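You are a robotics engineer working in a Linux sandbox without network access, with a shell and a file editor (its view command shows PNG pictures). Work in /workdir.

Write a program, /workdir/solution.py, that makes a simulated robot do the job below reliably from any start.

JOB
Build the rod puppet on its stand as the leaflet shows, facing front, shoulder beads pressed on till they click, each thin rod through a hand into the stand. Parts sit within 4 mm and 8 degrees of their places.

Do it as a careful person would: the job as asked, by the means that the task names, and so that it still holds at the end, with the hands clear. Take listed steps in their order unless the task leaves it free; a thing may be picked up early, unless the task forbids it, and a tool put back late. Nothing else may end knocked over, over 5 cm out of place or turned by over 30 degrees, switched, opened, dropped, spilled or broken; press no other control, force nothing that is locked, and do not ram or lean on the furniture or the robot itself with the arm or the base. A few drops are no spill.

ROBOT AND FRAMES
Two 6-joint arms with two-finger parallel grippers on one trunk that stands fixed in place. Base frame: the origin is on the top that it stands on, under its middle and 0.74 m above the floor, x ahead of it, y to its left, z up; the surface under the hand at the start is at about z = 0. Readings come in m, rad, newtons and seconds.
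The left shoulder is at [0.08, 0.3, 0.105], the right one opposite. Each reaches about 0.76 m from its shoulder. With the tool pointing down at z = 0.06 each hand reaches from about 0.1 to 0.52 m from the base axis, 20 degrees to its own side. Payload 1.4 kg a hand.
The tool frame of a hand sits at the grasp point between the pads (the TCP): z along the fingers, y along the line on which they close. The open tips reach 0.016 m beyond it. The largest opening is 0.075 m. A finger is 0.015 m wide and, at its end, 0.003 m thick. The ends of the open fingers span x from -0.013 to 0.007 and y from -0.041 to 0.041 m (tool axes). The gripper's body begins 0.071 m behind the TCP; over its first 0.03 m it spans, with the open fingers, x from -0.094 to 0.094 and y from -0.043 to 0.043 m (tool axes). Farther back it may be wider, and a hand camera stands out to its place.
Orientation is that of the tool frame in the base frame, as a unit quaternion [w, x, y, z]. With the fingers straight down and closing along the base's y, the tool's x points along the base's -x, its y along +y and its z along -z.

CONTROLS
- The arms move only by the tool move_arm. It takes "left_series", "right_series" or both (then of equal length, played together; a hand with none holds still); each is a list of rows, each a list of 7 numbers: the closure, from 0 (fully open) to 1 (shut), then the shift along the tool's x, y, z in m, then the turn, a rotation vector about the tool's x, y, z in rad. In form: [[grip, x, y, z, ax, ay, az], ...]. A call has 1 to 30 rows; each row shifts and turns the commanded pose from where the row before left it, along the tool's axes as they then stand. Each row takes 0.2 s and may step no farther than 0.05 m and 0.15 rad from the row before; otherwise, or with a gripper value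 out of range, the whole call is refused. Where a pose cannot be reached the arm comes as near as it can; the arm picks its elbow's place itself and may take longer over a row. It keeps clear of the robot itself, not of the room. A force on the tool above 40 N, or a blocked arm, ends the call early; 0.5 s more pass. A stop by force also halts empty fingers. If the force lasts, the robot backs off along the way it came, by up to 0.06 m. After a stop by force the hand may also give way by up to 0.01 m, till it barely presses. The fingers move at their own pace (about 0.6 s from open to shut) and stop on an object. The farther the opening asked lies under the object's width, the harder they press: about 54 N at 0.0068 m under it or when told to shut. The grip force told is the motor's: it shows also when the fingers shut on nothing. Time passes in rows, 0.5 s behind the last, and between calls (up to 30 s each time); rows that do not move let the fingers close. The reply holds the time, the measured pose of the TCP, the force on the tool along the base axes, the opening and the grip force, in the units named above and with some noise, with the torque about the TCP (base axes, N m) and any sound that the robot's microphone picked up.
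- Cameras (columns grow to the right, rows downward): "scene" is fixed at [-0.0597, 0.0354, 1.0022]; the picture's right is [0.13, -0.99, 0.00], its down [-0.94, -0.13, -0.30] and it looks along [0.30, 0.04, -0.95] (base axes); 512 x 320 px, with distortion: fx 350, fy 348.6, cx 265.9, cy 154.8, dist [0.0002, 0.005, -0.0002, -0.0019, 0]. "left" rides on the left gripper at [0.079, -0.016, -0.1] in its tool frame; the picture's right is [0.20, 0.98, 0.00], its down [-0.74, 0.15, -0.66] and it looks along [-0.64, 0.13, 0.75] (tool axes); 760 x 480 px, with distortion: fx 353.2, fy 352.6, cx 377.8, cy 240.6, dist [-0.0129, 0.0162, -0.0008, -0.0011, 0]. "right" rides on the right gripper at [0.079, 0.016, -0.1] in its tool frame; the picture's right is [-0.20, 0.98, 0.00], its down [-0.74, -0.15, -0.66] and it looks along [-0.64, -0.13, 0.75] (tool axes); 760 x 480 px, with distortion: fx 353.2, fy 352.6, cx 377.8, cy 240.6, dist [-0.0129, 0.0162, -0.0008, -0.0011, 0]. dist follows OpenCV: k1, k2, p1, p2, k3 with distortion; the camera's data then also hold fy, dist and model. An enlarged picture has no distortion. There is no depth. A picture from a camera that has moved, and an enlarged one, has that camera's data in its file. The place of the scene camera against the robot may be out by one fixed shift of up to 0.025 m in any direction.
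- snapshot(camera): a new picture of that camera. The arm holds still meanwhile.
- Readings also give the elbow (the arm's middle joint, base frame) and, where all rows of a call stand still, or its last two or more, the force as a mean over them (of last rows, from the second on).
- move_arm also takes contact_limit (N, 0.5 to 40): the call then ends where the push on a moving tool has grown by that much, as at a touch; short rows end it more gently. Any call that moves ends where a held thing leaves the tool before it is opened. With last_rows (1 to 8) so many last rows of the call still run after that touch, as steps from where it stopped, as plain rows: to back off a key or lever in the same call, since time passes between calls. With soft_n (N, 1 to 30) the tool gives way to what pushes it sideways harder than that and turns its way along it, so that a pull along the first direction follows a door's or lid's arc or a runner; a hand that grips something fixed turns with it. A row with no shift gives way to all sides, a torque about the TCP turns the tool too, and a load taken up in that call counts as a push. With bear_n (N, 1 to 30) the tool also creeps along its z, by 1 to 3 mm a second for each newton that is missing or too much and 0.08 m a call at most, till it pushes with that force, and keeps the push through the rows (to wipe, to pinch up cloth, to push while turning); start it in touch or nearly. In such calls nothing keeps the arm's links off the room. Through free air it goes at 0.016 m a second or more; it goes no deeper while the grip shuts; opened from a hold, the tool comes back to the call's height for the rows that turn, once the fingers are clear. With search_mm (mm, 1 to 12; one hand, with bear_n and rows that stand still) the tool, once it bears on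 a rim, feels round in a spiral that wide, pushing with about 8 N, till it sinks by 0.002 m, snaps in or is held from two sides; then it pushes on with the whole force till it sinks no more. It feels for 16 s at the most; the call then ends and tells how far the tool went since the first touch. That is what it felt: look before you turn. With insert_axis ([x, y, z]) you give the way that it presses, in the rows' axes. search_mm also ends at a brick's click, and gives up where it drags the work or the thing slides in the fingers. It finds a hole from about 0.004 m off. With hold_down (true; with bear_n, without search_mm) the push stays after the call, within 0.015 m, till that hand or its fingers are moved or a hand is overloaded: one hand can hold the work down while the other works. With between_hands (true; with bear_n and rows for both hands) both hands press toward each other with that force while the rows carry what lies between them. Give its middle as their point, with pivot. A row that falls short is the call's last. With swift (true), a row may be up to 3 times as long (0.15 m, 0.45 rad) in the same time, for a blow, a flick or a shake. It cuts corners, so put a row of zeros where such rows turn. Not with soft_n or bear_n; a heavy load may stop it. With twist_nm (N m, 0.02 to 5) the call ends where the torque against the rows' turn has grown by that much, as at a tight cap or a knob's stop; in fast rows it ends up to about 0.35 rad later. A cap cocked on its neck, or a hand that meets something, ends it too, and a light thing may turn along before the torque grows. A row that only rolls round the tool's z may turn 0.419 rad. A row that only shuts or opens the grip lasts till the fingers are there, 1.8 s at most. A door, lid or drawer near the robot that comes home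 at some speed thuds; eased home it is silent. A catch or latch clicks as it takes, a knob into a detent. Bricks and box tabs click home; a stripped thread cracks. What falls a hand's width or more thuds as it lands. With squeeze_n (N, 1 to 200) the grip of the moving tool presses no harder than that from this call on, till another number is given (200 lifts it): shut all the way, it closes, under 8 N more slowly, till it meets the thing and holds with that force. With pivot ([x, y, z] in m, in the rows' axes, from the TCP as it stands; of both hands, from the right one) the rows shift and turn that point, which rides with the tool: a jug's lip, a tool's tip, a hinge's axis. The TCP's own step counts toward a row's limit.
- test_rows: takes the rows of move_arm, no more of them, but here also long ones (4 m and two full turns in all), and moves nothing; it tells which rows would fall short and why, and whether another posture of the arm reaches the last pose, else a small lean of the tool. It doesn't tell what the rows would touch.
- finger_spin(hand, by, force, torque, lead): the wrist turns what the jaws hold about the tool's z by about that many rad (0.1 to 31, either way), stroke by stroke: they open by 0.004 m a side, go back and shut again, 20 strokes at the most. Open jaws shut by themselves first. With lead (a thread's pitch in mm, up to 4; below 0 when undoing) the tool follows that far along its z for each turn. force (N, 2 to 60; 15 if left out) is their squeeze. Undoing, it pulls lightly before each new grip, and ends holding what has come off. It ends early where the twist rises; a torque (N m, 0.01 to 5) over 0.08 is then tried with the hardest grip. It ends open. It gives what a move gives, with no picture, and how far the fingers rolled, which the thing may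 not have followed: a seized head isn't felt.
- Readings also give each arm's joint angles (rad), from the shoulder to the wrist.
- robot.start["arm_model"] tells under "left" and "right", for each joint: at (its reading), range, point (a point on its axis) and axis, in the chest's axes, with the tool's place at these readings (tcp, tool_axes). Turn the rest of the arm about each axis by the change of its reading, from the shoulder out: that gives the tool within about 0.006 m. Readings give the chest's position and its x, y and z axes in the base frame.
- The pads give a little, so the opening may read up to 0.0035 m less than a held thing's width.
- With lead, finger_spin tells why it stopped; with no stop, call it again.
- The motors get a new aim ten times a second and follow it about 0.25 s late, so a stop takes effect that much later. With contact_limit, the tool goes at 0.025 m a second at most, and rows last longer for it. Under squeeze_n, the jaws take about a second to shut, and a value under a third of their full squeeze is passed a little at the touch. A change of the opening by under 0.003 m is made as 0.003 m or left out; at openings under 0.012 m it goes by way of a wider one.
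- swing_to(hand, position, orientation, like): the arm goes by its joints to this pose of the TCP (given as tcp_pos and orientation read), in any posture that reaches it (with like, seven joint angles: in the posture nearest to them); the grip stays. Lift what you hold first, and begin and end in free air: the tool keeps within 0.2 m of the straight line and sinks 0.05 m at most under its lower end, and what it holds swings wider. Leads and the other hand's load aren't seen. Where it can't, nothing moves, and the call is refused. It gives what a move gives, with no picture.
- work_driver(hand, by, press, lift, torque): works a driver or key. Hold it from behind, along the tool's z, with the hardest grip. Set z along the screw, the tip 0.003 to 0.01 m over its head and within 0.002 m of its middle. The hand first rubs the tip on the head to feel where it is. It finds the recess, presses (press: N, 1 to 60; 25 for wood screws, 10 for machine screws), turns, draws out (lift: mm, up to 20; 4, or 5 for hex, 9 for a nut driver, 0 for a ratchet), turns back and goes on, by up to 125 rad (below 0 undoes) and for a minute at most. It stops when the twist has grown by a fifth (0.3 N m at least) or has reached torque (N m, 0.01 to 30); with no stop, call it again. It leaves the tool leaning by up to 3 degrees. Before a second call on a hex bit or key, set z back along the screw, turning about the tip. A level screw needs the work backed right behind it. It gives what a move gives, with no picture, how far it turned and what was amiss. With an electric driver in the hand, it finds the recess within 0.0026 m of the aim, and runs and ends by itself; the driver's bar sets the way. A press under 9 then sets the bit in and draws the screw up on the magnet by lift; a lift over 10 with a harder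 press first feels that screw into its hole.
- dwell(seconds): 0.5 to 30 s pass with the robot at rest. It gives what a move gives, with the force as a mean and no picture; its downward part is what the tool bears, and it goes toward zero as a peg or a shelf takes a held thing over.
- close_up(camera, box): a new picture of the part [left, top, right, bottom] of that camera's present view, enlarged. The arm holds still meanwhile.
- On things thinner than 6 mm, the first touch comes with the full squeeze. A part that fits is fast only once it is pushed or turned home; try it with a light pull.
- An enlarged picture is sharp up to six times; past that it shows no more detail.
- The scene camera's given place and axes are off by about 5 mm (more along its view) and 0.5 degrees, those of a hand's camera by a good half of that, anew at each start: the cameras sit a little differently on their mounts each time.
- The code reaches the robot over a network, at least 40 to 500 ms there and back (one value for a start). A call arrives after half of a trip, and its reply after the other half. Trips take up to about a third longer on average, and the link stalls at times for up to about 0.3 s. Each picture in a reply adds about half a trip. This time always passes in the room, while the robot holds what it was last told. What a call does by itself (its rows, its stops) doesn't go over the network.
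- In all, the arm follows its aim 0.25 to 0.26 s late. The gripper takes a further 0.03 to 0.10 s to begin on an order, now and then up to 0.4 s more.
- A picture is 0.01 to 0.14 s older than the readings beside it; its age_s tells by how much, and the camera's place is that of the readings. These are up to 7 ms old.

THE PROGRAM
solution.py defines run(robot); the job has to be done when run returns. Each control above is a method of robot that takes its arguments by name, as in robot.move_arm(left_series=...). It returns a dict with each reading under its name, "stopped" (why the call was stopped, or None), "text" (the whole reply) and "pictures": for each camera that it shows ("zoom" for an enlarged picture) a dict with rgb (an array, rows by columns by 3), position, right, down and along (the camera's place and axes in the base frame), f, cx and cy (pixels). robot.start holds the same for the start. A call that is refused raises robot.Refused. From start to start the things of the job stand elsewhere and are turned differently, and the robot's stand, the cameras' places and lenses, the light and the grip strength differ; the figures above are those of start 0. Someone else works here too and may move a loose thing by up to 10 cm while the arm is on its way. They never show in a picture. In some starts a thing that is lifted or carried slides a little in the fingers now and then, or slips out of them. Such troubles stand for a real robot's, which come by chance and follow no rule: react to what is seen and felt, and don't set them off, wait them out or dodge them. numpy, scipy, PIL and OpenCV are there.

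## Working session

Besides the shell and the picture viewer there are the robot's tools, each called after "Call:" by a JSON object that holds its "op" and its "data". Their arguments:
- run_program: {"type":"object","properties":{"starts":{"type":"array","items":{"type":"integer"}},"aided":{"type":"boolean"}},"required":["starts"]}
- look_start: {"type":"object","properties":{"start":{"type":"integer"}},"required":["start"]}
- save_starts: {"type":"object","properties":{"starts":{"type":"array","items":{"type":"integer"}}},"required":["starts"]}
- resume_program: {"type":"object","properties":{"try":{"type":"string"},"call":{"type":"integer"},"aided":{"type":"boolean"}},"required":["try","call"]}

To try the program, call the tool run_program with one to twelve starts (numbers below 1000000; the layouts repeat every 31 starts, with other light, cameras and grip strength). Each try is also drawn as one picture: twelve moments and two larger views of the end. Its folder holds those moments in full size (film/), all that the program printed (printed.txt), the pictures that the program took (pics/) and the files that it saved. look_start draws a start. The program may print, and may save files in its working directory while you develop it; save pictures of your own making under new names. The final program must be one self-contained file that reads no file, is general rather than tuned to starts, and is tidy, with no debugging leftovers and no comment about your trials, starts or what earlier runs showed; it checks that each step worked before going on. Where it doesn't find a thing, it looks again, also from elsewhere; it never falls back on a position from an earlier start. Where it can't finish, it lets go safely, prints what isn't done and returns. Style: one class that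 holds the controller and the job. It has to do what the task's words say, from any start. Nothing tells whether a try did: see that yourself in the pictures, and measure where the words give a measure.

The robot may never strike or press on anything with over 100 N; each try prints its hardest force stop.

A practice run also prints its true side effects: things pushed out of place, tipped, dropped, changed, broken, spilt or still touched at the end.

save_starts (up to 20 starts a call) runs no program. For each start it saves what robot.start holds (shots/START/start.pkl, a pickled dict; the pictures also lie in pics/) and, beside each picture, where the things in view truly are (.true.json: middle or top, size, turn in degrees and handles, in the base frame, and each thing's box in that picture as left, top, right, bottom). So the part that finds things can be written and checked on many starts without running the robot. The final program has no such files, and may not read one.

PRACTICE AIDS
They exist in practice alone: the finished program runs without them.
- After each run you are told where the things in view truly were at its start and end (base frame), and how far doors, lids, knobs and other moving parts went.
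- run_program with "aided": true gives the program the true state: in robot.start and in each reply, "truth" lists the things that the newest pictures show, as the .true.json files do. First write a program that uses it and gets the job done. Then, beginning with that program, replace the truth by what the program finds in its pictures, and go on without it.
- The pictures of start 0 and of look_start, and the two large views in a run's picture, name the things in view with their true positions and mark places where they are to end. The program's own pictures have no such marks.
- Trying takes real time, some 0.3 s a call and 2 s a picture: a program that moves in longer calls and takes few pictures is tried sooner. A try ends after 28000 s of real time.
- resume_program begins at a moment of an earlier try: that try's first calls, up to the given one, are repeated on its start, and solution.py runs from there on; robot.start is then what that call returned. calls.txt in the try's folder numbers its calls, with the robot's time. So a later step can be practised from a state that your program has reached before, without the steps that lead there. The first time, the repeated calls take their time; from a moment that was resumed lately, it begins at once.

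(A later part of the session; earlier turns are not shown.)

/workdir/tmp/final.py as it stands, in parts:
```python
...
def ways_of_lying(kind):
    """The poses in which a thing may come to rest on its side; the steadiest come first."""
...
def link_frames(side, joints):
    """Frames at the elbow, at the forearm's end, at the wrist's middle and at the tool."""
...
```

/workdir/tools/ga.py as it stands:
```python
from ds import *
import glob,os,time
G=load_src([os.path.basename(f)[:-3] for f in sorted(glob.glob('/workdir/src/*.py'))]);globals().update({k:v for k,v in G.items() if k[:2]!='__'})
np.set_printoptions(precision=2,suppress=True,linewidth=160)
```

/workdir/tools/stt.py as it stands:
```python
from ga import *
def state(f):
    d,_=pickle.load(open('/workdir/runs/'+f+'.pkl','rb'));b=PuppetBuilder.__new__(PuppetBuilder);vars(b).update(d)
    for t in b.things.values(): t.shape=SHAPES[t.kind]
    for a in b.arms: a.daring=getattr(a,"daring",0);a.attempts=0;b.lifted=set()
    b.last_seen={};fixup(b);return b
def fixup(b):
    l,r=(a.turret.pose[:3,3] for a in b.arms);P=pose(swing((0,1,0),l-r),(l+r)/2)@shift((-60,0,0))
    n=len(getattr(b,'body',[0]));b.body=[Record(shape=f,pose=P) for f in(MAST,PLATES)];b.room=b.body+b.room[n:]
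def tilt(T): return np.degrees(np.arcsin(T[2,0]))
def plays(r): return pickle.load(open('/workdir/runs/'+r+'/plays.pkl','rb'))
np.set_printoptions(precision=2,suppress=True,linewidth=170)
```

Call:
{"op": "run_program", "data": {"starts": [85,62,63,64,96,66,67,68,69,70,71,87]}}

```text
start 85: the program ran to its end; ended at 1767 s after 915 calls; force stops 0; side effects: none; picture: runs/027_start85/film.png
truly, at the start (base frame, m): thick main rod middle [0.448, -0.308, 0.101], turned -54.0 degrees; batik puppet skirt middle [0.175, -0.305, 0.039], turned 101.0 degrees; red sash ring middle [0.142, -0.114, 0.007], turned 79.0 degrees; green puppet torso middle [0.078, 0.11, 0.027], turned -22.0 degrees; blue collar middle [0.086, -0.001, 0.006], turned 132.0 degrees; white-faced puppet head middle [-0.114, 0.013, 0.036], turned 170.0 degrees; gold puppet crown middle [0.052, -0.125, 0.021], turned 85.0 degrees; red-cuffed puppet arm middle [0.24, -0.41, 0.054], turned -23.0 degrees; thin hand rod middle [0.497, -0.359, 0.07], turned -53.0 degrees; blue-cuffed puppet arm middle [0.325, -0.447, 0.054], turned -24.0 degrees; thin hand rod middle [0.539, -0.415, 0.07], turned -53.0 degrees; red shoulder bead middle [0.372, -0.603, 0.008], turned -78.0 degrees; arm holder middle [0.286, -0.42, 0.042], turned -23.0 degrees; puppet leaflet middle [0.508, -0.03, 0.133], turned -54.0 degrees; rod holder middle [0.491, -0.36, 0.013], turned -53.0 degrees
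truly, at the end (base frame, m): batik puppet skirt middle [0.282, -0.192, 0.065], turned 127.0 degrees; red sash ring middle [0.283, -0.192, 0.111], turned -33.0 degrees; green puppet torso middle [0.283, -0.192, 0.144], turned -54.0 degrees; blue collar middle [0.283, -0.192, 0.174], turned -54.0 degrees; white-faced puppet head middle [0.284, -0.191, 0.216], turned -54.0 degrees; gold puppet crown middle [0.283, -0.192, 0.261], turned 81.0 degrees; red-cuffed puppet arm middle [0.244, -0.176, 0.133], turned -55.0 degrees; thin hand rod middle [0.223, -0.186, 0.07], turned -25.0 degrees; blue-cuffed puppet arm middle [0.285, -0.234, 0.133], turned -56.0 degrees; thin hand rod middle [0.268, -0.25, 0.07], turned -55.0 degrees; arm holder middle [0.286, -0.421, 0.042], turned -23.0 degrees; rod holder middle [0.491, -0.36, 0.013], turned -53.0 degrees
done

start 62: the program ran to its end; ended at 1406 s after 778 calls; force stops 0; side effects: none; picture: runs/027_start62/film.png
truly, at the start (base frame, m): thick main rod middle [0.392, -0.166, 0.101], turned -99.0 degrees; batik puppet skirt middle [0.185, 0.06, 0.039], turned -83.0 degrees; red sash ring middle [0.247, 0.126, 0.007], turned 142.0 degrees; green puppet torso middle [0.341, 0.271, 0.027], turned -53.0 degrees; blue collar middle [0.241, 0.307, 0.006], turned -45.0 degrees; white-faced puppet head middle [0.334, 0.16, 0.036], turned 126.0 degrees; gold puppet crown middle [0.393, 0.372, 0.021], turned 37.0 degrees; red-cuffed puppet arm middle [0.117, -0.109, 0.054], turned -64.0 degrees; thin hand rod middle [0.379, -0.243, 0.07], turned -99.0 degrees; blue-cuffed puppet arm middle [0.157, -0.192, 0.054], turned -64.0 degrees; thin hand rod middle [0.368, -0.312, 0.07], turned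 -99.0 degrees; rod holder middle [0.375, -0.239, 0.013], turned -99.0 degrees; red paint tin middle [0.604, -0.388, 0.025], turned -99.0 degrees; arm holder middle [0.145, -0.146, 0.042], turned -64.0 degrees; puppet leaflet middle [0.621, -0.026, 0.133], turned -99.0 degrees
truly, at the end (base frame, m): batik puppet skirt middle [0.345, 0.019, 0.065], turned -23.0 degrees; red sash ring middle [0.345, 0.018, 0.111], turned -169.0 degrees; green puppet torso middle [0.345, 0.019, 0.144], turned -99.0 degrees; blue collar middle [0.345, 0.018, 0.174], turned -162.0 degrees; white-faced puppet head middle [0.348, 0.018, 0.216], turned -97.0 degrees; gold puppet crown middle [0.345, 0.018, 0.261], turned -9.0 degrees; red-cuffed puppet arm middle [0.33, 0.058, 0.133], turned -101.0 degrees; thin hand rod middle [0.308, 0.065, 0.07], turned -70.0 degrees; blue-cuffed puppet arm middle [0.318, -0.014, 0.133], turned -97.0 degrees; thin hand rod middle [0.295, -0.015, 0.07], turned -50.0 degrees; red shoulder bead middle [0.35, 0.047, 0.171], turned -86.0 degrees; red shoulder bead middle [0.34, -0.01, 0.171], turned -126.0 degrees; rod holder middle [0.375, -0.239, 0.013], turned -99.0 degrees; arm holder middle [0.145, -0.146, 0.042], turned -63.0 degrees
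done

start 63: the program ran to its end; ended at 1320 s after 608 calls; force stops 0; side effects: none; picture: runs/027_start63/film.png
truly, at the start (base frame, m): thick main rod middle [0.385, -0.419, 0.101], turned -88.0 degrees; batik puppet skirt middle [0.485, -0.005, 0.039], turned 92.0 degrees; red sash ring middle [0.212, -0.173, 0.007], turned -98.0 degrees; green puppet torso middle [0.335, 0.24, 0.027], turned 10.0 degrees; blue collar middle [0.332, -0.042, 0.006], turned -80.0 degrees; white-faced puppet head middle [0.51, 0.157, 0.036], turned -52.0 degrees; gold puppet crown middle [0.419, -0.053, 0.021], turned -26.0 degrees; red-cuffed puppet arm middle [0.203, -0.394, 0.054], turned -137.0 degrees; thin hand rod middle [0.391, -0.489, 0.07], turned -90.0 degrees; blue-cuffed puppet arm middle [0.136, -0.457, 0.054], turned -137.0 degrees; thin hand rod middle [0.391, -0.559, 0.07], turned -90.0 degrees; red shoulder bead middle [0.226, -0.464, 0.008], turned -73.0 degrees; red shoulder bead middle [0.173, -0.576, 0.008], turned -114.0 degrees; arm holder middle [0.176, -0.432, 0.042], turned -137.0 degrees; rod holder middle [0.386, -0.487, 0.013], turned -90.0 degrees; folded yellow t-shirt middle [0.374, 0.649, 0.031], turned -98.0 degrees
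truly, at the end (base frame, m): batik puppet skirt middle [0.347, -0.193, 0.065], turned 42.0 degrees; red sash ring middle [0.347, -0.193, 0.111], turned -60.0 degrees; green puppet torso middle [0.347, -0.193, 0.144], turned -102.0 degrees; blue collar middle [0.347, -0.193, 0.174], turned -101.0 degrees; white-faced puppet head middle [0.35, -0.194, 0.216], turned -100.0 degrees; gold puppet crown middle [0.451, -0.026, 0.021], turned -42.0 degrees; red-cuffed puppet arm middle [0.333, -0.154, 0.133], turned -102.0 degrees; thin hand rod middle [0.392, -0.489, 0.07], turned -90.0 degrees; blue-cuffed puppet arm middle [0.318, -0.225, 0.133], turned -99.0 degrees; thin hand rod middle [0.392, -0.559, 0.07], turned -90.0 degrees; red shoulder bead middle [0.341, -0.222, 0.171], turned -23.0 degrees; arm holder middle [0.177, -0.434, 0.042], turned -137.0 degrees; rod holder middle [0.386, -0.487, 0.013], turned -90.0 degrees; folded yellow t-shirt middle [0.374, 0.649, 0.031], turned -98.0 degrees; folded yellow t-shirt middle [0.382, 0.649, 0.01], turned -101.0 degrees
['head'] Setback('no arm can take the crown')

start 64: the program ran to its end; ended at 1553 s after 910 calls; force stops 0; side effects: none; picture: runs/027_start64/film.png
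truly, at the start (base frame, m): thick main rod middle [0.35, -0.434, 0.101], turned -91.0 degrees; batik puppet skirt middle [0.462, -0.041, 0.039], turned 58.0 degrees; red sash ring middle [0.108, -0.129, 0.007], turned 180.0 degrees; green puppet torso middle [0.379, 0.084, 0.027], turned 42.0 degrees; blue collar middle [0.204, 0.017, 0.006], turned -155.0 degrees; white-faced puppet head middle [0.246, 0.227, 0.036], turned -52.0 degrees; gold puppet crown middle [0.339, 0.177, 0.021], turned -7.0 degrees; red-cuffed puppet arm middle [0.15, -0.35, 0.054], turned -105.0 degrees; thin hand rod middle [0.345, -0.504, 0.07], turned -93.0 degrees; blue-cuffed puppet arm middle [0.126, -0.438, 0.054], turned -106.0 degrees; thin hand rod middle [0.342, -0.574, 0.07], turned -93.0 degrees; red shoulder bead middle [0.121, -0.592, 0.008], turned -29.0 degrees; red shoulder bead middle [0.237, -0.584, 0.008], turned -133.0 degrees; arm holder middle [0.147, -0.397, 0.042], turned -106.0 degrees; rod holder middle [0.34, -0.501, 0.013], turned -93.0 degrees; folded yellow t-shirt middle [0.374, 0.649, 0.031], turned -98.0 degrees
truly, at the end (base frame, m): batik puppet skirt middle [0.346, -0.193, 0.065], turned 89.0 degrees; red sash ring middle [0.345, -0.193, 0.111], turned 48.0 degrees; green puppet torso middle [0.345, -0.193, 0.144], turned -94.0 degrees; blue collar middle [0.346, -0.192, 0.174], turned 176.0 degrees; white-faced puppet head middle [0.348, -0.192, 0.216], turned -99.0 degrees; gold puppet crown middle [0.346, -0.191, 0.261], turned -46.0 degrees; red-cuffed puppet arm middle [0.327, -0.154, 0.133], turned -99.0 degrees; thin hand rod middle [0.306, -0.147, 0.07], turned -48.0 degrees; blue-cuffed puppet arm middle [0.32, -0.224, 0.133], turned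 -100.0 degrees; thin hand rod middle [0.297, -0.225, 0.07], turned -58.0 degrees; red shoulder bead middle [0.348, -0.164, 0.171], turned 99.0 degrees; red shoulder bead middle [0.343, -0.222, 0.172], turned -40.0 degrees; arm holder middle [0.149, -0.399, 0.042], turned -107.0 degrees; rod holder middle [0.34, -0.501, 0.013], turned -93.0 degrees; folded yellow t-shirt middle [0.374, 0.649, 0.031], turned -98.0 degrees; folded yellow t-shirt middle [0.382, 0.649, 0.01], turned -101.0 degrees
done

start 96: the program ran to its end; ended at 1768 s after 823 calls; force stops 0; side effects: none; picture: runs/027_start96/film.png
truly, at the start (base frame, m): thick main rod middle [0.427, -0.06, 0.101], turned -99.0 degrees; batik puppet skirt middle [0.442, 0.297, 0.039], turned 144.0 degrees; red sash ring middle [0.259, 0.256, 0.007], turned 62.0 degrees; green puppet torso middle [0.466, 0.526, 0.027], turned -64.0 degrees; blue collar middle [0.236, 0.172, 0.006], turned 169.0 degrees; white-faced puppet head middle [0.35, 0.237, 0.036], turned 156.0 degrees; gold puppet crown middle [0.277, 0.494, 0.021], turned -99.0 degrees; red-cuffed puppet arm middle [0.248, -0.023, 0.054], turned -89.0 degrees; thin hand rod middle [0.415, -0.137, 0.07], turned -99.0 degrees; blue-cuffed puppet arm middle [0.249, -0.115, 0.054], turned -90.0 degrees; thin hand rod middle [0.404, -0.206, 0.07], turned -99.0 degrees; red shoulder bead middle [0.215, -0.189, 0.008], turned 66.0 degrees; red shoulder bead middle [0.312, -0.246, 0.008], turned 105.0 degrees; rod holder middle [0.41, -0.133, 0.013], turned -99.0 degrees; white paint tin middle [0.604, -0.343, 0.025], turned -59.0 degrees; red paint tin middle [0.639, -0.282, 0.025], turned -99.0 degrees
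truly, at the end (base frame, m): batik puppet skirt middle [0.382, 0.125, 0.065], turned 135.0 degrees; red sash ring middle [0.382, 0.125, 0.111], turned -17.0 degrees; green puppet torso middle [0.381, 0.125, 0.144], turned -100.0 degrees; blue collar middle [0.381, 0.125, 0.174], turned -141.0 degrees; white-faced puppet head middle [0.384, 0.124, 0.216], turned -99.0 degrees; gold puppet crown middle [0.382, 0.125, 0.261], turned 152.0 degrees; red-cuffed puppet arm middle [0.366, 0.164, 0.133], turned -103.0 degrees; thin hand rod middle [0.345, 0.173, 0.07], turned -80.0 degrees; blue-cuffed puppet arm middle [0.353, 0.093, 0.133], turned -99.0 degrees; thin hand rod middle [0.33, 0.093, 0.07], turned -79.0 degrees; red shoulder bead middle [0.376, 0.096, 0.171], turned 132.0 degrees; red shoulder bead middle [0.386, 0.153, 0.171], turned 95.0 degrees; arm holder middle [0.26, -0.068, 0.042], turned -89.0 degrees; rod holder middle [0.41, -0.133, 0.013], turned -99.0 degrees; white paint tin middle [0.604, -0.343, 0.025], turned -59.0 degrees
done

start 66: the program ran to its end; ended at 1318 s after 716 calls; force stops 0; side effects: none; picture: runs/027_start66/film.png
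truly, at the start (base frame, m): thick main rod middle [0.381, -0.271, 0.101], turned -90.0 degrees; batik puppet skirt middle [0.239, 0.214, 0.039], turned 86.0 degrees; red sash ring middle [0.122, 0.047, 0.007], turned 10.0 degrees; green puppet torso middle [0.257, 0.388, 0.027], turned -61.0 degrees; blue collar middle [0.172, -0.04, 0.006], turned -71.0 degrees; white-faced puppet head middle [0.226, 0.03, 0.036], turned -48.0 degrees; gold puppet crown middle [0.493, 0.196, 0.021], turned -71.0 degrees; red-cuffed puppet arm middle [0.222, -0.274, 0.054], turned -86.0 degrees; thin hand rod middle [0.382, -0.349, 0.07], turned -90.0 degrees; blue-cuffed puppet arm middle [0.229, -0.366, 0.054], turned -86.0 degrees; thin hand rod middle [0.383, -0.419, 0.07], turned -90.0 degrees; rod holder middle [0.377, -0.346, 0.013], turned -90.0 degrees; arm holder middle [0.235, -0.32, 0.042], turned -86.0 degrees; puppet leaflet middle [0.621, -0.097, 0.133], turned -99.0 degrees; white paint tin middle [0.568, -0.52, 0.025], turned -59.0 degrees
truly, at the end (base frame, m): batik puppet skirt middle [0.346, -0.052, 0.065], turned 87.0 degrees; red sash ring middle [0.346, -0.052, 0.111], turned -62.0 degrees; green puppet torso middle [0.346, -0.052, 0.144], turned -100.0 degrees; blue collar middle [0.346, -0.052, 0.174], turned -59.0 degrees; white-faced puppet head middle [0.348, -0.053, 0.216], turned -100.0 degrees; gold puppet crown middle [0.345, -0.052, 0.261], turned -110.0 degrees; red-cuffed puppet arm middle [0.331, -0.013, 0.133], turned -100.0 degrees; thin hand rod middle [0.309, -0.006, 0.07], turned -79.0 degrees; blue-cuffed puppet arm middle [0.318, -0.085, 0.133], turned -96.0 degrees; thin hand rod middle [0.295, -0.086, 0.07], turned -30.0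 degrees; red shoulder bead middle [0.351, -0.023, 0.171], turned 94.0 degrees; arm holder middle [0.236, -0.32, 0.042], turned -86.0 degrees; rod holder middle [0.377, -0.346, 0.013], turned -89.0 degrees
done

start 67: the program ran to its end; ended at 1367 s after 764 calls; force stops 0; side effects: none; picture: runs/027_start67/film.png
truly, at the start (base frame, m): thick main rod middle [0.499, -0.148, 0.101], turned -65.0 degrees; batik puppet skirt middle [0.22, 0.08, 0.039], turned -76.0 degrees; red sash ring middle [0.211, -0.088, 0.007], turned -105.0 degrees; green puppet torso middle [0.311, 0.204, 0.027], turned 80.0 degrees; blue collar middle [0.253, -0.202, 0.006], turned -145.0 degrees; white-faced puppet head middle [0.177, 0.179, 0.036], turned -15.0 degrees; gold puppet crown middle [0.038, 0.138, 0.021], turned 169.0 degrees; red-cuffed puppet arm middle [0.412, -0.267, 0.054], turned -83.0 degrees; thin hand rod middle [0.533, -0.218, 0.07], turned -65.0 degrees; blue-cuffed puppet arm middle [0.423, -0.358, 0.054], turned -84.0 degrees; thin hand rod middle [0.563, -0.282, 0.07], turned -65.0 degrees; red shoulder bead middle [0.477, -0.469, 0.008], turned -62.0 degrees; arm holder middle [0.426, -0.311, 0.042], turned -83.0 degrees; rod holder middle [0.527, -0.218, 0.013], turned -65.0 degrees; puppet leaflet middle [0.558, 0.12, 0.133], turned -54.0 degrees; white paint tin middle [0.82, -0.216, 0.025], turned -14.0 degrees
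truly, at the end (base frame, m): batik puppet skirt middle [0.331, -0.042, 0.065], turned -99.0 degrees; red sash ring middle [0.331, -0.043, 0.111], turned -59.0 degrees; green puppet torso middle [0.331, -0.042, 0.144], turned -54.0 degrees; blue collar middle [0.331, -0.043, 0.174], turned -39.0 degrees; white-faced puppet head middle [0.333, -0.041, 0.216], turned -54.0 degrees; gold puppet crown middle [0.331, -0.043, 0.261], turned 95.0 degrees; red-cuffed puppet arm middle [0.292, -0.026, 0.133], turned -56.0 degrees; thin hand rod middle [0.271, -0.036, 0.07], turned -53.0 degrees; blue-cuffed puppet arm middle [0.334, -0.085, 0.133], turned -53.0 degrees; thin hand rod middle [0.319, -0.101, 0.07], turned -14.0 degrees; red shoulder bead middle [0.348, -0.066, 0.171], turned -44.0 degrees; red shoulder bead middle [0.314, -0.019, 0.171], turned -48.0 degrees; arm holder middle [0.427, -0.311, 0.042], turned -83.0 degrees
done

start 68: the program ran to its end; ended at 1540 s after 830 calls; force stops 0; side effects: none; picture: runs/027_start68/film.png
truly, at the start (base frame, m): thick main rod middle [0.442, -0.16, 0.101], turned -103.0 degrees; batik puppet skirt middle [0.493, 0.208, 0.039], turned 153.0 degrees; red sash ring middle [0.229, 0.12, 0.007], turned 173.0 degrees; green puppet torso middle [0.551, 0.404, 0.027], turned -101.0 degrees; blue collar middle [0.404, 0.412, 0.006], turned 107.0 degrees; white-faced puppet head middle [0.459, 0.304, 0.036], turned -13.0 degrees; gold puppet crown middle [0.321, 0.276, 0.021], turned 8.0 degrees; red-cuffed puppet arm middle [0.146, -0.097, 0.054], turned -62.0 degrees; thin hand rod middle [0.425, -0.236, 0.07], turned -103.0 degrees; blue-cuffed puppet arm middle [0.188, -0.179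, 0.054], turned -63.0 degrees; thin hand rod middle [0.409, -0.298, 0.07], turned -103.0 degrees; red shoulder bead middle [0.292, -0.38, 0.008], turned 69.0 degrees; red shoulder bead middle [0.288, -0.197, 0.008], turned -67.0 degrees; rod holder middle [0.42, -0.232, 0.013], turned -103.0 degrees; white paint tin middle [0.604, -0.414, 0.025], turned -59.0 degrees; red paint tin middle [0.639, -0.353, 0.025], turned -99.0 degrees
truly, at the end (base frame, m): batik puppet skirt middle [0.38, 0.053, 0.065], turned 122.0 degrees; red sash ring middle [0.38, 0.053, 0.111], turned 122.0 degrees; green puppet torso middle [0.38, 0.053, 0.144], turned -97.0 degrees; blue collar middle [0.38, 0.053, 0.174], turned 51.0 degrees; white-faced puppet head middle [0.382, 0.053, 0.216], turned -99.0 degrees; gold puppet crown middle [0.379, 0.053, 0.261], turned -81.0 degrees; red-cuffed puppet arm middle [0.364, 0.093, 0.133], turned -104.0 degrees; thin hand rod middle [0.343, 0.101, 0.07], turned -91.0 degrees; blue-cuffed puppet arm middle [0.354, 0.021, 0.133], turned -100.0 degrees; thin hand rod middle [0.331, 0.022, 0.07], turned -59.0 degrees; red shoulder bead middle [0.383, 0.082, 0.171], turned 159.0 degrees; red shoulder bead middle [0.376, 0.024, 0.171], turned -99.0 degrees; arm holder middle [0.175, -0.135, 0.042], turned -62.0 degrees; rod holder middle [0.421, -0.232, 0.013], turned -103.0 degrees
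done

start 69: the program ran to its end; ended at 1607 s after 758 calls; force stops 0; side effects: none; picture: runs/027_start69/film.png
truly, at the start (base frame, m): thick main rod middle [0.412, -0.214, 0.101], turned -115.0 degrees; batik puppet skirt middle [0.392, 0.186, 0.039], turned -54.0 degrees; red sash ring middle [0.202, 0.312, 0.007], turned 126.0 degrees; green puppet torso middle [0.485, 0.353, 0.027], turned 44.0 degrees; blue collar middle [0.273, 0.36, 0.006], turned 137.0 degrees; white-faced puppet head middle [0.323, 0.464, 0.036], turned -127.0 degrees; gold puppet crown middle [0.296, 0.227, 0.021], turned -95.0 degrees; red-cuffed puppet arm middle [0.117, -0.146, 0.054], turned -65.0 degrees; thin hand rod middle [0.379, -0.285, 0.07], turned -115.0 degrees; blue-cuffed puppet arm middle [0.156, -0.23, 0.054], turned -65.0 degrees; thin hand rod middle [0.35, -0.348, 0.07], turned -115.0 degrees; rod holder middle [0.376, -0.28, 0.013], turned -115.0 degrees; red paint tin middle [0.604, -0.388, 0.025], turned -99.0 degrees; white paint tin middle [0.568, -0.449, 0.025], turned -59.0 degrees; arm holder middle [0.145, -0.184, 0.042], turned -65.0 degrees; puppet leaflet middle [0.621, -0.026, 0.133], turned -99.0 degrees
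truly, at the end (base frame, m): batik puppet skirt middle [0.346, 0.019, 0.065], turned -55.0 degrees; red sash ring middle [0.346, 0.019, 0.111], turned 5.0 degrees; green puppet torso middle [0.346, 0.02, 0.144], turned -99.0 degrees; blue collar middle [0.346, 0.02, 0.174], turned 137.0 degrees; white-faced puppet head middle [0.348, 0.02, 0.216], turned -100.0 degrees; gold puppet crown middle [0.345, 0.021, 0.261], turned -65.0 degrees; red-cuffed puppet arm middle [0.33, 0.058, 0.133], turned -99.0 degrees; blue-cuffed puppet arm middle [0.319, -0.013, 0.133], turned -96.0 degrees; thin hand rod middle [0.296, -0.014, 0.07], turned -60.0 degrees; red shoulder bead middle [0.341, -0.009, 0.171], turned -152.0 degrees; arm holder middle [0.144, -0.184, 0.042], turned -64.0 degrees; rod holder middle [0.376, -0.28, 0.013], turned -115.0 degrees; white paint tin middle [0.568, -0.449, 0.025], turned -59.0 degrees
done

start 70: the program ran to its end; ended at 1624 s after 851 calls; force stops 0; side effects: none; picture: runs/027_start70/film.png
truly, at the start (base frame, m): thick main rod middle [0.454, -0.16, 0.101], turned -130.0 degrees; batik puppet skirt middle [0.362, 0.204, 0.039], turned 63.0 degrees; red sash ring middle [0.294, 0.29, 0.007], turned -8.0 degrees; green puppet torso middle [0.178, 0.423, 0.027], turned 67.0 degrees; blue collar middle [0.49, 0.289, 0.006], turned 69.0 degrees; white-faced puppet head middle [0.236, 0.19, 0.036], turned -101.0 degrees; gold puppet crown middle [0.529, 0.484, 0.021], turned -121.0 degrees; red-cuffed puppet arm middle [0.16, -0.111, 0.054], turned -75.0 degrees; thin hand rod middle [0.405, -0.22, 0.07], turned -130.0 degrees; blue-cuffed puppet arm middle [0.183, -0.2, 0.054], turned -76.0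 degrees; thin hand rod middle [0.36, -0.274, 0.07], turned -130.0 degrees; rod holder middle [0.402, -0.215, 0.013], turned -130.0 degrees; white paint tin middle [0.604, -0.414, 0.025], turned -59.0 degrees; red paint tin middle [0.639, -0.353, 0.025], turned -99.0 degrees; arm holder middle [0.18, -0.153, 0.042], turned -75.0 degrees; puppet leaflet middle [0.656, 0.009, 0.133], turned -99.0 degrees
truly, at the end (base frame, m): batik puppet skirt middle [0.381, 0.054, 0.065], turned 3.0 degrees; red sash ring middle [0.381, 0.054, 0.111], turned 32.0 degrees; green puppet torso middle [0.381, 0.054, 0.144], turned -99.0 degrees; blue collar middle [0.381, 0.055, 0.174], turned 30.0 degrees; white-faced puppet head middle [0.384, 0.054, 0.216], turned -98.0 degrees; gold puppet crown middle [0.381, 0.054, 0.261], turned 180.0 degrees; red-cuffed puppet arm middle [0.365, 0.094, 0.133], turned -101.0 degrees; thin hand rod middle [0.344, 0.1, 0.07], turned -98.0 degrees; blue-cuffed puppet arm middle [0.354, 0.022, 0.132], turned -98.0 degrees; thin hand rod middle [0.331, 0.022, 0.07], turned -98.0 degrees; arm holder middle [0.181, -0.153, 0.042], turned -75.0 degrees; rod holder middle [0.402, -0.215, 0.013], turned -130.0 degrees
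done

start 71: the program ran to its end; ended at 3683 s after 1287 calls; force stops 0; side effects: none; picture: runs/027_start71/film.png
truly, at the start (base frame, m): thick main rod middle [0.511, -0.246, 0.101], turned -57.0 degrees; batik puppet skirt middle [0.252, 0.134, 0.039], turned 11.0 degrees; red sash ring middle [0.001, 0.149, 0.007], turned 91.0 degrees; green puppet torso middle [0.215, -0.205, 0.027], turned -23.0 degrees; blue collar middle [0.129, -0.115, 0.006], turned -30.0 degrees; white-faced puppet head middle [0.115, 0.02, 0.036], turned -112.0 degrees; gold puppet crown middle [0.179, 0.195, 0.021], turned -97.0 degrees; red-cuffed puppet arm middle [0.289, -0.4, 0.054], turned -22.0 degrees; thin hand rod middle [0.553, -0.311, 0.07], turned -57.0 degrees; blue-cuffed puppet arm middle [0.374, -0.435, 0.054], turned -22.0 degrees; thin hand rod middle [0.591, -0.369, 0.07], turned -57.0 degrees; red shoulder bead middle [0.456, -0.524, 0.008], turned 28.0 degrees; red shoulder bead middle [0.472, -0.486, 0.008], turned 41.0 degrees; arm holder middle [0.335, -0.409, 0.042], turned -22.0 degrees; rod holder middle [0.547, -0.311, 0.013], turned -57.0 degrees; puppet leaflet middle [0.558, 0.02, 0.133], turned -54.0 degrees
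truly, at the end (base frame, m): thick main rod middle [0.332, -0.142, 0.101], turned -21.0 degrees; batik puppet skirt middle [0.332, -0.141, 0.065], turned -61.0 degrees; red sash ring middle [0.332, -0.142, 0.111], turned -70.0 degrees; green puppet torso middle [0.331, -0.142, 0.145], turned -43.0 degrees; blue collar middle [0.129, -0.115, 0.006], turned -30.0 degrees; white-faced puppet head middle [0.115, 0.02, 0.036], turned -112.0 degrees; gold puppet crown middle [0.179, 0.195, 0.021], turned -97.0 degrees; red-cuffed puppet arm middle [0.288, -0.12, 0.133], turned -81.0 degrees; thin hand rod middle [0.553, -0.311, 0.07], turned -57.0 degrees; blue-cuffed puppet arm middle [0.511, -0.455, 0.011], turned -153.0 degrees; thin hand rod middle [0.591, -0.369, 0.07], turned -57.0 degrees; red shoulder bead middle [0.456, -0.524, 0.008], turned 28.0 degrees; red shoulder bead middle [0.472, -0.486, 0.008], turned 41.0 degrees; arm holder middle [0.338, -0.2, 0.068], turned 14.0 degrees; puppet leaflet middle [0.558, 0.02, 0.133], turned -54.0 degrees; rod holder middle [0.547, -0.311, 0.013], turned -57.0 degrees
['red arm'] Setback('not found: arm holder')

start 87: the program ran to its end; ended at 1668 s after 775 calls; force stops 0; side effects: none; picture: runs/027_start87/film.png
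truly, at the start (base frame, m): thick main rod middle [0.388, -0.397, 0.101], turned -106.0 degrees; batik puppet skirt middle [0.199, -0.105, 0.039], turned 134.0 degrees; red sash ring middle [0.175, 0.121, 0.007], turned 109.0 degrees; green puppet torso middle [0.461, 0.083, 0.027], turned -100.0 degrees; blue collar middle [0.275, -0.042, 0.006], turned 147.0 degrees; white-faced puppet head middle [0.356, 0.201, 0.036], turned -133.0 degrees; gold puppet crown middle [0.117, -0.007, 0.021], turned -19.0 degrees; red-cuffed puppet arm middle [0.185, -0.348, 0.054], turned -107.0 degrees; thin hand rod middle [0.376, -0.466, 0.07], turned -104.0 degrees; blue-cuffed puppet arm middle [0.158, -0.436, 0.054], turned -107.0 degrees; thin hand rod middle [0.359, -0.534, 0.07], turned -104.0 degrees; red shoulder bead middle [0.139, -0.566, 0.008], turned -82.0 degrees; red shoulder bead middle [0.093, -0.576, 0.008], turned -5.0 degrees; arm holder middle [0.18, -0.395, 0.042], turned -107.0 degrees; rod holder middle [0.372, -0.462, 0.013], turned -104.0 degrees; folded yellow t-shirt middle [0.374, 0.649, 0.031], turned -98.0 degrees
truly, at the end (base frame, m): batik puppet skirt middle [0.346, -0.194, 0.065], turned 71.0 degrees; red sash ring middle [0.346, -0.194, 0.111], turned 41.0 degrees; green puppet torso middle [0.345, -0.194, 0.144], turned -99.0 degrees; blue collar middle [0.346, -0.194, 0.174], turned 129.0 degrees; white-faced puppet head middle [0.348, -0.195, 0.216], turned -98.0 degrees; gold puppet crown middle [0.345, -0.195, 0.261], turned -118.0 degrees; red-cuffed puppet arm middle [0.33, -0.155, 0.133], turned -103.0 degrees; thin hand rod middle [0.309, -0.147, 0.07], turned -80.0 degrees; blue-cuffed puppet arm middle [0.318, -0.227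, 0.133], turned -97.0 degrees; thin hand rod middle [0.295, -0.227, 0.07], turned -49.0 degrees; red shoulder bead middle [0.35, -0.166, 0.171], turned 38.0 degrees; red shoulder bead middle [0.341, -0.223, 0.171], turned 86.0 degrees; arm holder middle [0.182, -0.396, 0.042], turned -107.0 degrees; rod holder middle [0.372, -0.462, 0.013], turned -104.0 degrees; folded yellow t-shirt middle [0.374, 0.649, 0.031], turned -98.0 degrees; folded yellow t-shirt middle [0.382, 0.649, 0.01], turned -101.0 degrees
done
```

```bash
cd /workdir; sed -n '/STEP a crown/,$p' runs/027_start63/log.txt | cut -c1-170 | head -24; echo; sed -n '/STEP a red arm/,$p' runs/027_start71/log.txt | grep -v "carry" | cut -c1-190 | head -70
```

```text
 547 1176 === STEP a crown cpu 132
 552 1191 plan crown right tilt -42 w37 cost 4.5 at(418 -55 0)  
 558 1204   fit r crown s77/260 d(-0.4 0.0 0.1) r(0.0 0.0 0.0)
 562 1210   fit r crown s71/250 d(-0.9 -0.1 0.1) r(0.0 -0.0 0.0)
 566 1219 picked op 35.8 off (0.8 0.0 0.6)
 570 1226   fit r crown s72/232 d(0.5 0.0 0.6) r(0.5 -0.5 0.0)
 570 1226   fit r crown s72/231 d(0.9 0.1 0.9) r(0.5 -0.7 0.0)
 572 1231 STOPPED stopped in row 9 (right hand): the held thing left the tool; the commanded pose is now the measured one
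 572 1231 TEXT heard: thud
 572 1231 FORGET crown
 592 1239 find crown True ('0.50', '(439 -36 26)')
 592 1239 SETBACK plan Setback no arm can take the crown
 593 1239 SETBACK plan Setback no arm can take the crown
 594 1239 plan crown left tilt 84 w37 cost 18.6 at(439 -36 26) spot(206 52) 
 599 1275   fit l crown s24/215 d(0.2 5.1 -0.1) r(0.0 -0.1 -3.3)
 599 1275   fit l crown s29/204 d(0.8 10.3 0.1) r(0.0 -0.2 -14.2)
 599 1275 SETBACK pick NoWay the left arm does not reach that far
 602 1285 SETBACK plan Setback no arm can take the crown
 603 1285 SETBACK plan Setback no arm can take the crown
 604 1285 SETBACK plan Setback no arm can take the crown
 605 1285 SETBACK plan Setback no arm can take the crown
 606 1285 SETBACK plan Setback no arm can take the crown
 607 1285 SETBACK plan Setback no arm can take the crown
 608 1285 SETBACK plan Setback no arm can take the crown

 338  583 === STEP a red arm cpu 84
 343  597 plan red arm right tilt -48 w15 cost 7.3 at(315 -395 73)  
 348  603   fit r red arm s72/179 d(-0.8 0.4 0.1) r(-0.2 -0.2 0.3)
 352  607   fit r red arm s65/206 d(-0.4 0.1 0.0) r(0.1 0.0 0.4)
 354  610 picked op 14.6 off (0.1 0.0 -0.2)
 358  615   fit r red arm s71/260 d(-0.6 0.0 0.3) r(-0.2 0.7 0.3)
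 358  615   fit r red arm s72/260 d(-0.7 -0.0 0.5) r(-0.2 1.0 0.2)
 365  636   fit rl torso s62/460 d(0.2 0.3 0.3) r(0.2 -0.4 -0.5)
 365  636   fit rl torso s64/451 d(0.1 1.0 0.1) r(0.3 -0.4 -0.0) red arm s71/520 d(-0.4 -0.7 -0.9) r(-0.4 -0.5 -0.1)
 365  636   fit rl torso s64/451 d(0.1 1.0 0.1) r(0.3 -0.4 -0.0) red arm s71/520 d(-0.4 -0.7 -0.9) r(-0.4 -0.5 -0.1)
 365  636  measured (1.3 -3.0 17.8) tilt (-1.3 0.5) (-0.4 -0.3)
 368  639   fit rl torso s67/457 d(0.3 0.0 0.1) r(-0.0 -0.2 -0.3)
 368  639   fit rl torso s68/500 d(0.2 0.1 0.1) r(-0.1 -0.2 -0.1) red arm s72/520 d(0.4 2.6 0.7) r(-0.2 -0.4 0.0)
 368  639   fit rl torso s68/500 d(0.2 0.1 0.2) r(-0.1 -0.2 -0.1) red arm s72/520 d(0.3 2.6 0.8) r(-0.2 -0.4 -0.0)
 368  639  measured (1.5 2.4 8.3) tilt (-0.6 -0.4) (-0.2 0.1)
 374  650 let go
 379  655   fit rs torso s49/486 d(0.6 -0.7 0.0) r(-0.1 0.1 0.4)
 379  655   fit rs red arm s77/236 d(-0.1 -0.1 0.3) r(0.0 -1.4 -3.9)
 379  655 home red arm top (-0.0 -0.0) h -0.0 yaw -3.9 | yaws 1 -5 | true 
 379  655 === STEP a blue arm cpu 94
 385  673 plan blue arm right tilt -42 w15 cost 17.2 at(391 -425 73)  
 390  682   fit r blue arm s72/240 d(-0.2 0.0 0.1) r(-0.0 -0.2 -0.3)
 394  686   fit r blue arm s73/255 d(-0.4 0.2 0.1) r(-0.0 0.0 -0.4)
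 398  691 picked op 14.3 off (1.0 -0.0 -0.6)
 402  696   fit r blue arm s51/260 d(0.2 -0.0 0.5) r(-0.2 1.1 2.9)
 402  696   fit r blue arm s52/260 d(1.0 0.0 0.6) r(-0.3 1.4 2.6)
 408  713   align left (7.5 -1.1 -6.0)
 408  713   fit rl torso s34/385 d(0.8 0.3 -0.2) r(-1.9 -0.6 0.5)
 408  713   fit rl torso s33/381 d(0.4 -0.4 -0.5) r(-0.7 -1.1 -0.2) blue arm s38/461 d(3.2 -1.4 -1.7) r(0.7 0.5 3.8)
 408  713   fit rl torso s33/374 d(0.3 -0.0 -0.5) r(-0.7 -1.1 -0.7) blue arm s39/461 d(3.0 -1.0 -1.6) r(0.0 0.9 3.8)
 408  713   fit rl torso s33/381 d(0.5 -0.2 -0.5) r(-0.8 -1.1 -0.5) blue arm s39/461 d(2.7 -2.2 -1.9) r(1.0 0.9 4.7)
 408  713  measured (1.1 -6.0 13.1) tilt (0.4 1.1) (-1.2 0.7)
 413  723 TEXT left hand out of reach, approached as far as the arm can: row 8 (row 8: the arm would meet the other arm; short by 0.016 m and 0.052 rad)
 416  731   align left (7.3 -1.1 -5.7)
 416  731   fit lrl torso s19/677 d(0.9 -0.2 0.1) r(-1.3 -0.6 -13.0)
 416  731   fit lrl torso s22/611 d(0.6 -0.9 -0.5) r(-0.6 -0.7 1.6) blue arm s38/648 d(1.6 3.9 1.3) r(0.4 0.5 3.6)
 416  731   fit lrl torso s24/624 d(0.3 -0.8 -0.4) r(-0.9 -0.7 1.5) blue arm s37/678 d(-0.4 -1.0 1.8) r(-1.0 0.4 5.2)
 416  731   fit lrl torso s24/628 d(0.5 -0.2 -0.3) r(-0.6 -0.7 0.9) blue arm s37/681 d(-0.3 -0.8 1.8) r(-1.1 0.2 4.6)
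 416  731  measured (0.7 2.1 6.7) tilt (-0.6 2.0) (-0.8 0.6)
 424  746 let go
 425  747 TEXT heard: thud
 433  762   fit rlr torso s57/592 d(0.0 -0.3 0.0) r(0.3 0.4 10.2)
 433  762   fit rlr blue arm s11/675 d(-0.1 -0.4 2.9) r(-0.2 0.3 4.3)
 433  762   fit rlr blue arm s12/673 d(-0.2 -0.3 -2.1) r(0.2 -0.1 1.2)
 433  762   fit rlr blue arm s9/719 d(0.2 0.6 -1.0) r(0.2 -0.2 3.2)
 433  762   fit rlr blue arm s8/773 d(0.1 0.5 1.4) r(0.2 -0.5 -5.5)
 433  762   fit rlr blue arm s8/776 d(-0.1 0.5 -1.9) r(0.4 -0.1 -4.2)
 436  762   fit rsl torso s56/740 d(-0.1 -0.3 0.1) r(0.1 0.3 -0.1)
 436  762   fit rsl blue arm s11/780 d(-0.3 0.5 2.0) r(-0.2 -0.1 3.2)
 436  762   fit rsl blue arm s11/780 d(-0.3 0.8 -2.0) r(0.2 -0.3 1.8)
 436  762   fit rsl blue arm s12/780 d(-0.3 0.9 -1.3) r(0.1 -0.6 3.9)
 436  762   fit rsl blue arm s12/780 d(-0.3 1.0 -1.9) r(0.1 -0.3 -2.0)
 436  762   fit rsl blue arm s11/780 d(-0.7 0.6 -2.7) r(0.1 -0.4 -13.9)
 445  786   fit rslrl torso s59/1261 d(-0.2 -0.3 0.1) r(-0.0 0.2 0.1)
 445  786   fit rslrl blue arm s12/1162 d(0.3 0.7 -0.1) r(-0.6 0.1 2.1)
 445  786   fit rslrl blue arm s13/1200 d(-0.9 0.3 1.4) r(0.4 -0.1 3.8)
 445  786   fit rslrl blue arm s13/1209 d(-0.2 0.7 -2.6) r(0.1 -1.0 1.6)
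 445  786   fit rslrl blue arm s10/1266 d(-0.2 1.0 -2.2) r(-0.6 -0.6 4.2)
 445  786   fit rslrl blue arm s9/1300 d(-0.2 0.2 -3.2) r(0.2 -0.6 -15.0)
 445  786 SETBACK check_seat Missing the blue arm does not sit in its place
 445  786 FORGET blue arm
 451  804 FORGET arm holder
 455  813   fit sl torso s59/520 d(-0.1 -0.3 0.3) r(-0.6 0.2 -0.3)
 455  813   fit sl blue arm s11/513 d(-0.2 -0.4 -3.2) r(0.7 -0.3 -4.2)
 455  813   fit sl blue arm s8/520 d(-0.6 -0.6 -4.7) r(0.1 -0.3 -2.3)
 455  813   fit sl blue arm s10/520 d(0.7 -0.2 -2.8) r(0.1 0.4 -0.8)
 455  813   fit sl blue arm s8/520 d(-0.2 -0.6 0.1) r(0.2 -0.5 9.2)
 455  813   fit sl blue arm s8/477 d(-0.5 -0.7 -1.3) r(0.2 0.1 3.7)
 457  813   fit sl torso s59/520 d(-0.0 -0.4 0.3) r(-0.5 0.2 0.1)
 457  813   fit sl blue arm s10/508 d(-0.2 -0.4 -3.0) r(0.8 0.0 -6.2)
```

```bash
cd /workdir; cat tmp/mock1.txt | cut -c1-330
```

```text
bash: line 321: setsid: command not found
```

View /workdir/runs/027_start71/film.png

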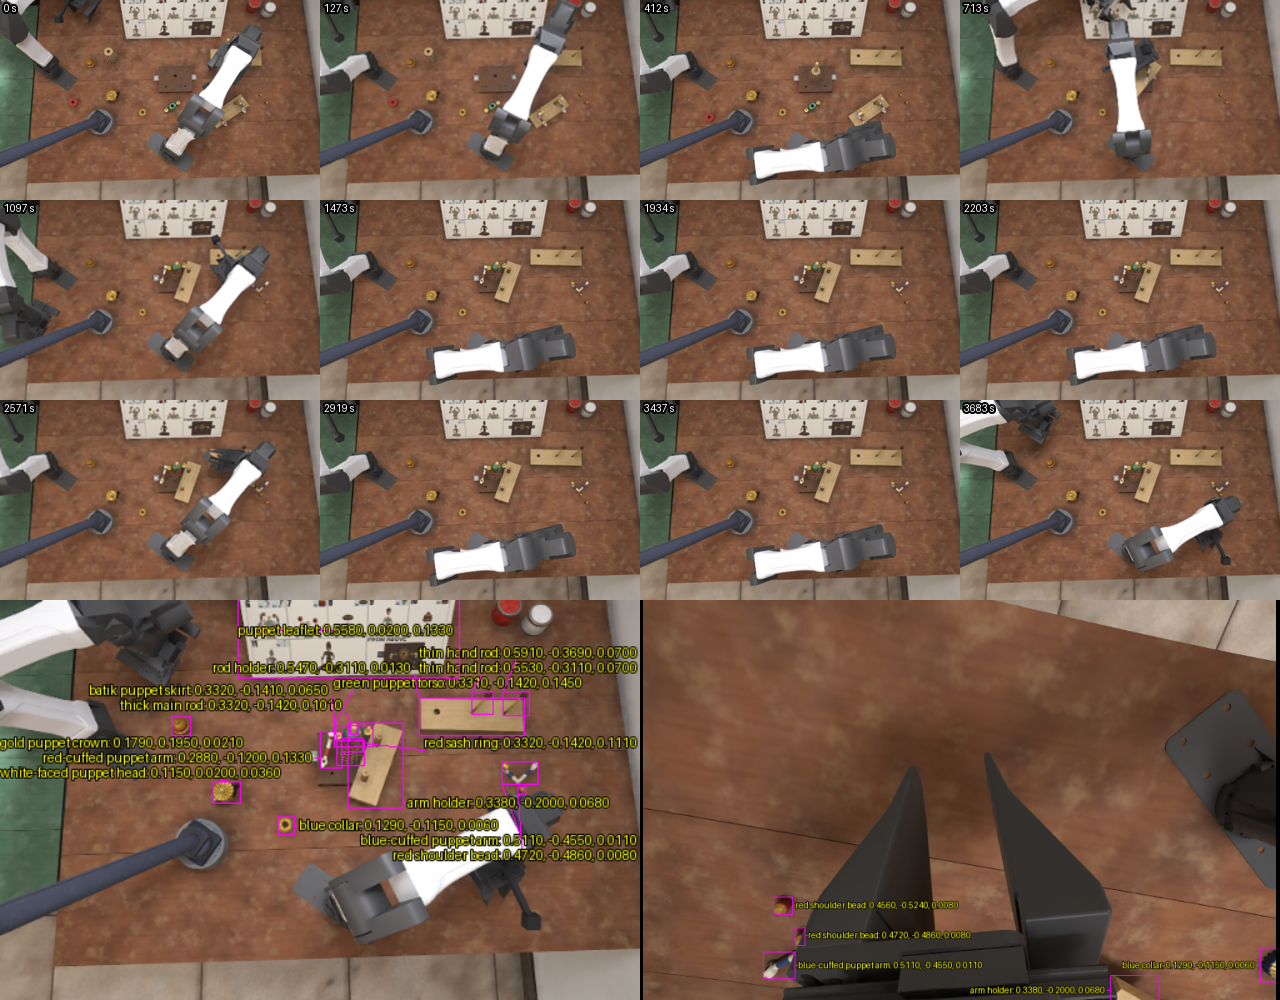

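```bash
cd /workdir/tools; export OPENBLAS_NUM_THREADS=1; (nohup nice -n 15 python mock.py 2-50 > ../tmp/mock1.txt 2>&1 &); cat ovm.py; ls ../runs/027_start71/ov | sed -n '/^039/p;/^040/p'; python ovm.py 2 027_start71:0394 027_start71:0402; python - <<'P'
from stt import *
for p in plays('027_start71'):
    if 352<=p['call']<=357 or 395<=p['call']<=404: print(p['call'],p['by'][-2:],link_frames(p['side'],p['q'])[3][:3,3].round(1),p['q'],p['F'],p['T'],[l[-6:] for l in p['text'].split('\n') if l.startswith('right_open')])
P
```

```text
"ovm.py cols run:name ... -> tmp/m.jpg"
import cv2,sys,glob,numpy as np
ims=[cv2.imread(sorted(glob.glob('/workdir/runs/%s/ov/%s*'%tuple(a.split(':'))))[0]) for a in sys.argv[2:]];c=int(sys.argv[1])
w=max(i.shape[1] for i in ims);h=max(i.shape[0] for i in ims);M=np.zeros((h*-(-len(ims)//c),w*c,3),np.uint8)
for k,i in enumerate(ims): M[k//c*h:k//c*h+i.shape[0],k%c*w:k%c*w+i.shape[1]]=i
cv2.imwrite('/workdir/tmp/m.jpg',M)
0390_bluearm.jpg
0394_bluearm.jpg
0402_bluearm.jpg
0408_bluearm.jpg
0408_torso.jpg
353 ['pick', 'glide'] [ 299.  -379.    82.6] [-0.58 -0.54  2.53  0.5   0.53 -0.55] [-0.7, -0.4, 3.0] [0.07, 0.09, -0.05] ['0.0316']
354 ['pick', 'open_to'] [ 299.  -379.1   82.7] [-0.58 -0.54  2.53  0.49  0.53 -0.55] [-1.7, 0.3, 0.6] [-0.02, -0.02, 0.06] ['0.0146']
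355 ['lift', 'glide'] [ 299.4 -379.2   94.9] [-0.58 -0.55  2.49  0.54  0.53 -0.55] [0.8, 0.4, -3.4] [-0.06, -0.04, 0.05] ['0.0146']
356 ['lift', 'glide'] [ 298.9 -378.7  107.7] [-0.58 -0.55  2.43  0.6   0.53 -0.55] [-0.6, 0.4, -3.2] [-0.05, -0.02, 0.0] ['0.0146']
357 ['lift', 'glide'] [ 299.3 -378.7  123.4] [-0.58 -0.55  2.37  0.67  0.53 -0.55] [-0.8, 1.3, -4.1] [-0.11, -0.1, 0.05] ['0.0146']
395 ['pick', 'glide'] [ 375.2 -410.    86.2] [-0.47 -0.1   2.16  0.52  0.4  -0.48] [1.6, -3.3, 1.6] [0.06, 0.06, 0.03] ['0.0313']
396 ['pick', 'glide'] [ 372.6 -408.7   83.3] [-0.47 -0.1   2.17  0.52  0.4  -0.48] [1.2, -1.2, 1.1] [0.01, 0.07, -0.07] ['0.0313']
397 ['pick', 'glide'] [ 375.1 -409.8   84.4] [-0.47 -0.1   2.17  0.5   0.4  -0.48] [-0.4, -0.9, -1.0] [-0.01, 0.12, -0.03] ['0.0313']
398 ['pick', 'open_to'] [ 375.4 -409.5   84.6] [-0.47 -0.1   2.17  0.5   0.4  -0.48] [0.2, -1.8, 0.9] [0.01, 0.05, 0.03] ['0.0143']
399 ['lift', 'glide'] [ 372.6 -408.1   93.7] [-0.47 -0.12  2.14  0.56  0.4  -0.48] [-0.2, -0.6, -4.8] [-0.05, -0.12, 0.02] ['0.0143']
400 ['lift', 'glide'] [ 373.2 -407.6  105.7] [-0.47 -0.12  2.1   0.61  0.4  -0.48] [-1.0, -1.0, -4.9] [-0.01, -0.12, 0.09] ['0.0143']
401 ['lift', 'glide'] [ 373.3 -409.3  123.7] [-0.47 -0.13  2.03  0.68  0.4  -0.49] [-0.9, 0.9, -5.9] [-0.01, -0.1, -0.04] ['0.0143']
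404 ['travel', 'sweep'] [ 346.  -172.3  202.3] [ 0.69  0.08  1.5   1.42 -0.75  1.19] [-2.5, -5.2, -5.8] [0.02, 0.04, 0.09] ['0.0143']
```

View /workdir/tmp/m.jpg

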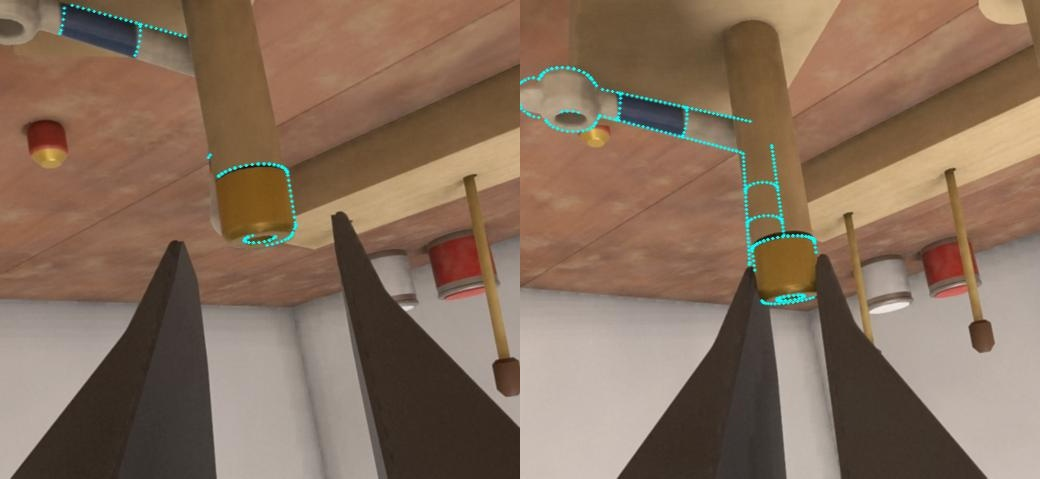

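```bash
cd /workdir/tools; export OPENBLAS_NUM_THREADS=1; python ovm.py 2 027_start63:0599 027_start63:0570; cat ../tmp/mock1.txt; python - <<'P'
from stt import *
for k in ('crown','head','bead','skirt','torso','red arm','sash','collar'):
    try: print(k,[ (r[2,:3].round(2),r[2,3].round(1)) for r in ways_of_lying(k)])
    except Exception as e: print(k,e)
for p in plays('027_start63'):
    if 569<=p['call']<=573: print(p['call'],p['by'][-2:],link_frames(p['side'],p['q'])[3][:3,3].round(1))
P
```

```text
crown [(array([-0.82,  0.16, -0.55]), np.float64(25.7))]
head [(array([-0.45,  0.89,  0.09]), np.float64(15.3)), (array([-0.45, -0.89,  0.09]), np.float64(15.3)), (array([ 0.53, -0.85, -0.05]), np.float64(23.5)), (array([ 0.53,  0.85, -0.05]), np.float64(23.5))]
bead [(array([-0.99,  0.14,  0.02]), np.float64(6.9)), (array([-0.83,  0.12, -0.55]), np.float64(11.8)), (array([-0.74,  0.36,  0.57]), np.float64(4.5))]
skirt [(array([-0.99, -0.04, -0.13]), np.float64(28.1))]
torso [(array([-1.  ,  0.  ,  0.08]), np.float64(12.0)), (array([1.  , 0.  , 0.08]), np.float64(11.9))]
red arm [(array([-0.1 ,  0.99, -0.04]), np.float64(19.8)), (array([ 0.24, -0.86,  0.46]), np.float64(6.8)), (array([-0.67, -0.53, -0.52]), np.float64(12.6)), (array([ 0.98,  0.18, -0.05]), np.float64(8.3))]
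sash [(array([-1.  , -0.05,  0.  ]), np.float64(20.0))]
collar [(array([-1.  , -0.06, -0.02]), np.float64(17.2))]
569 ['lift', 'glide'] [410.1 -45.6  87. ]
572 ['travel', 'sweep'] [428.2 -82.5 268.5]
573 ['recover', 'open_to'] [428.  -82.6 267.8]
```

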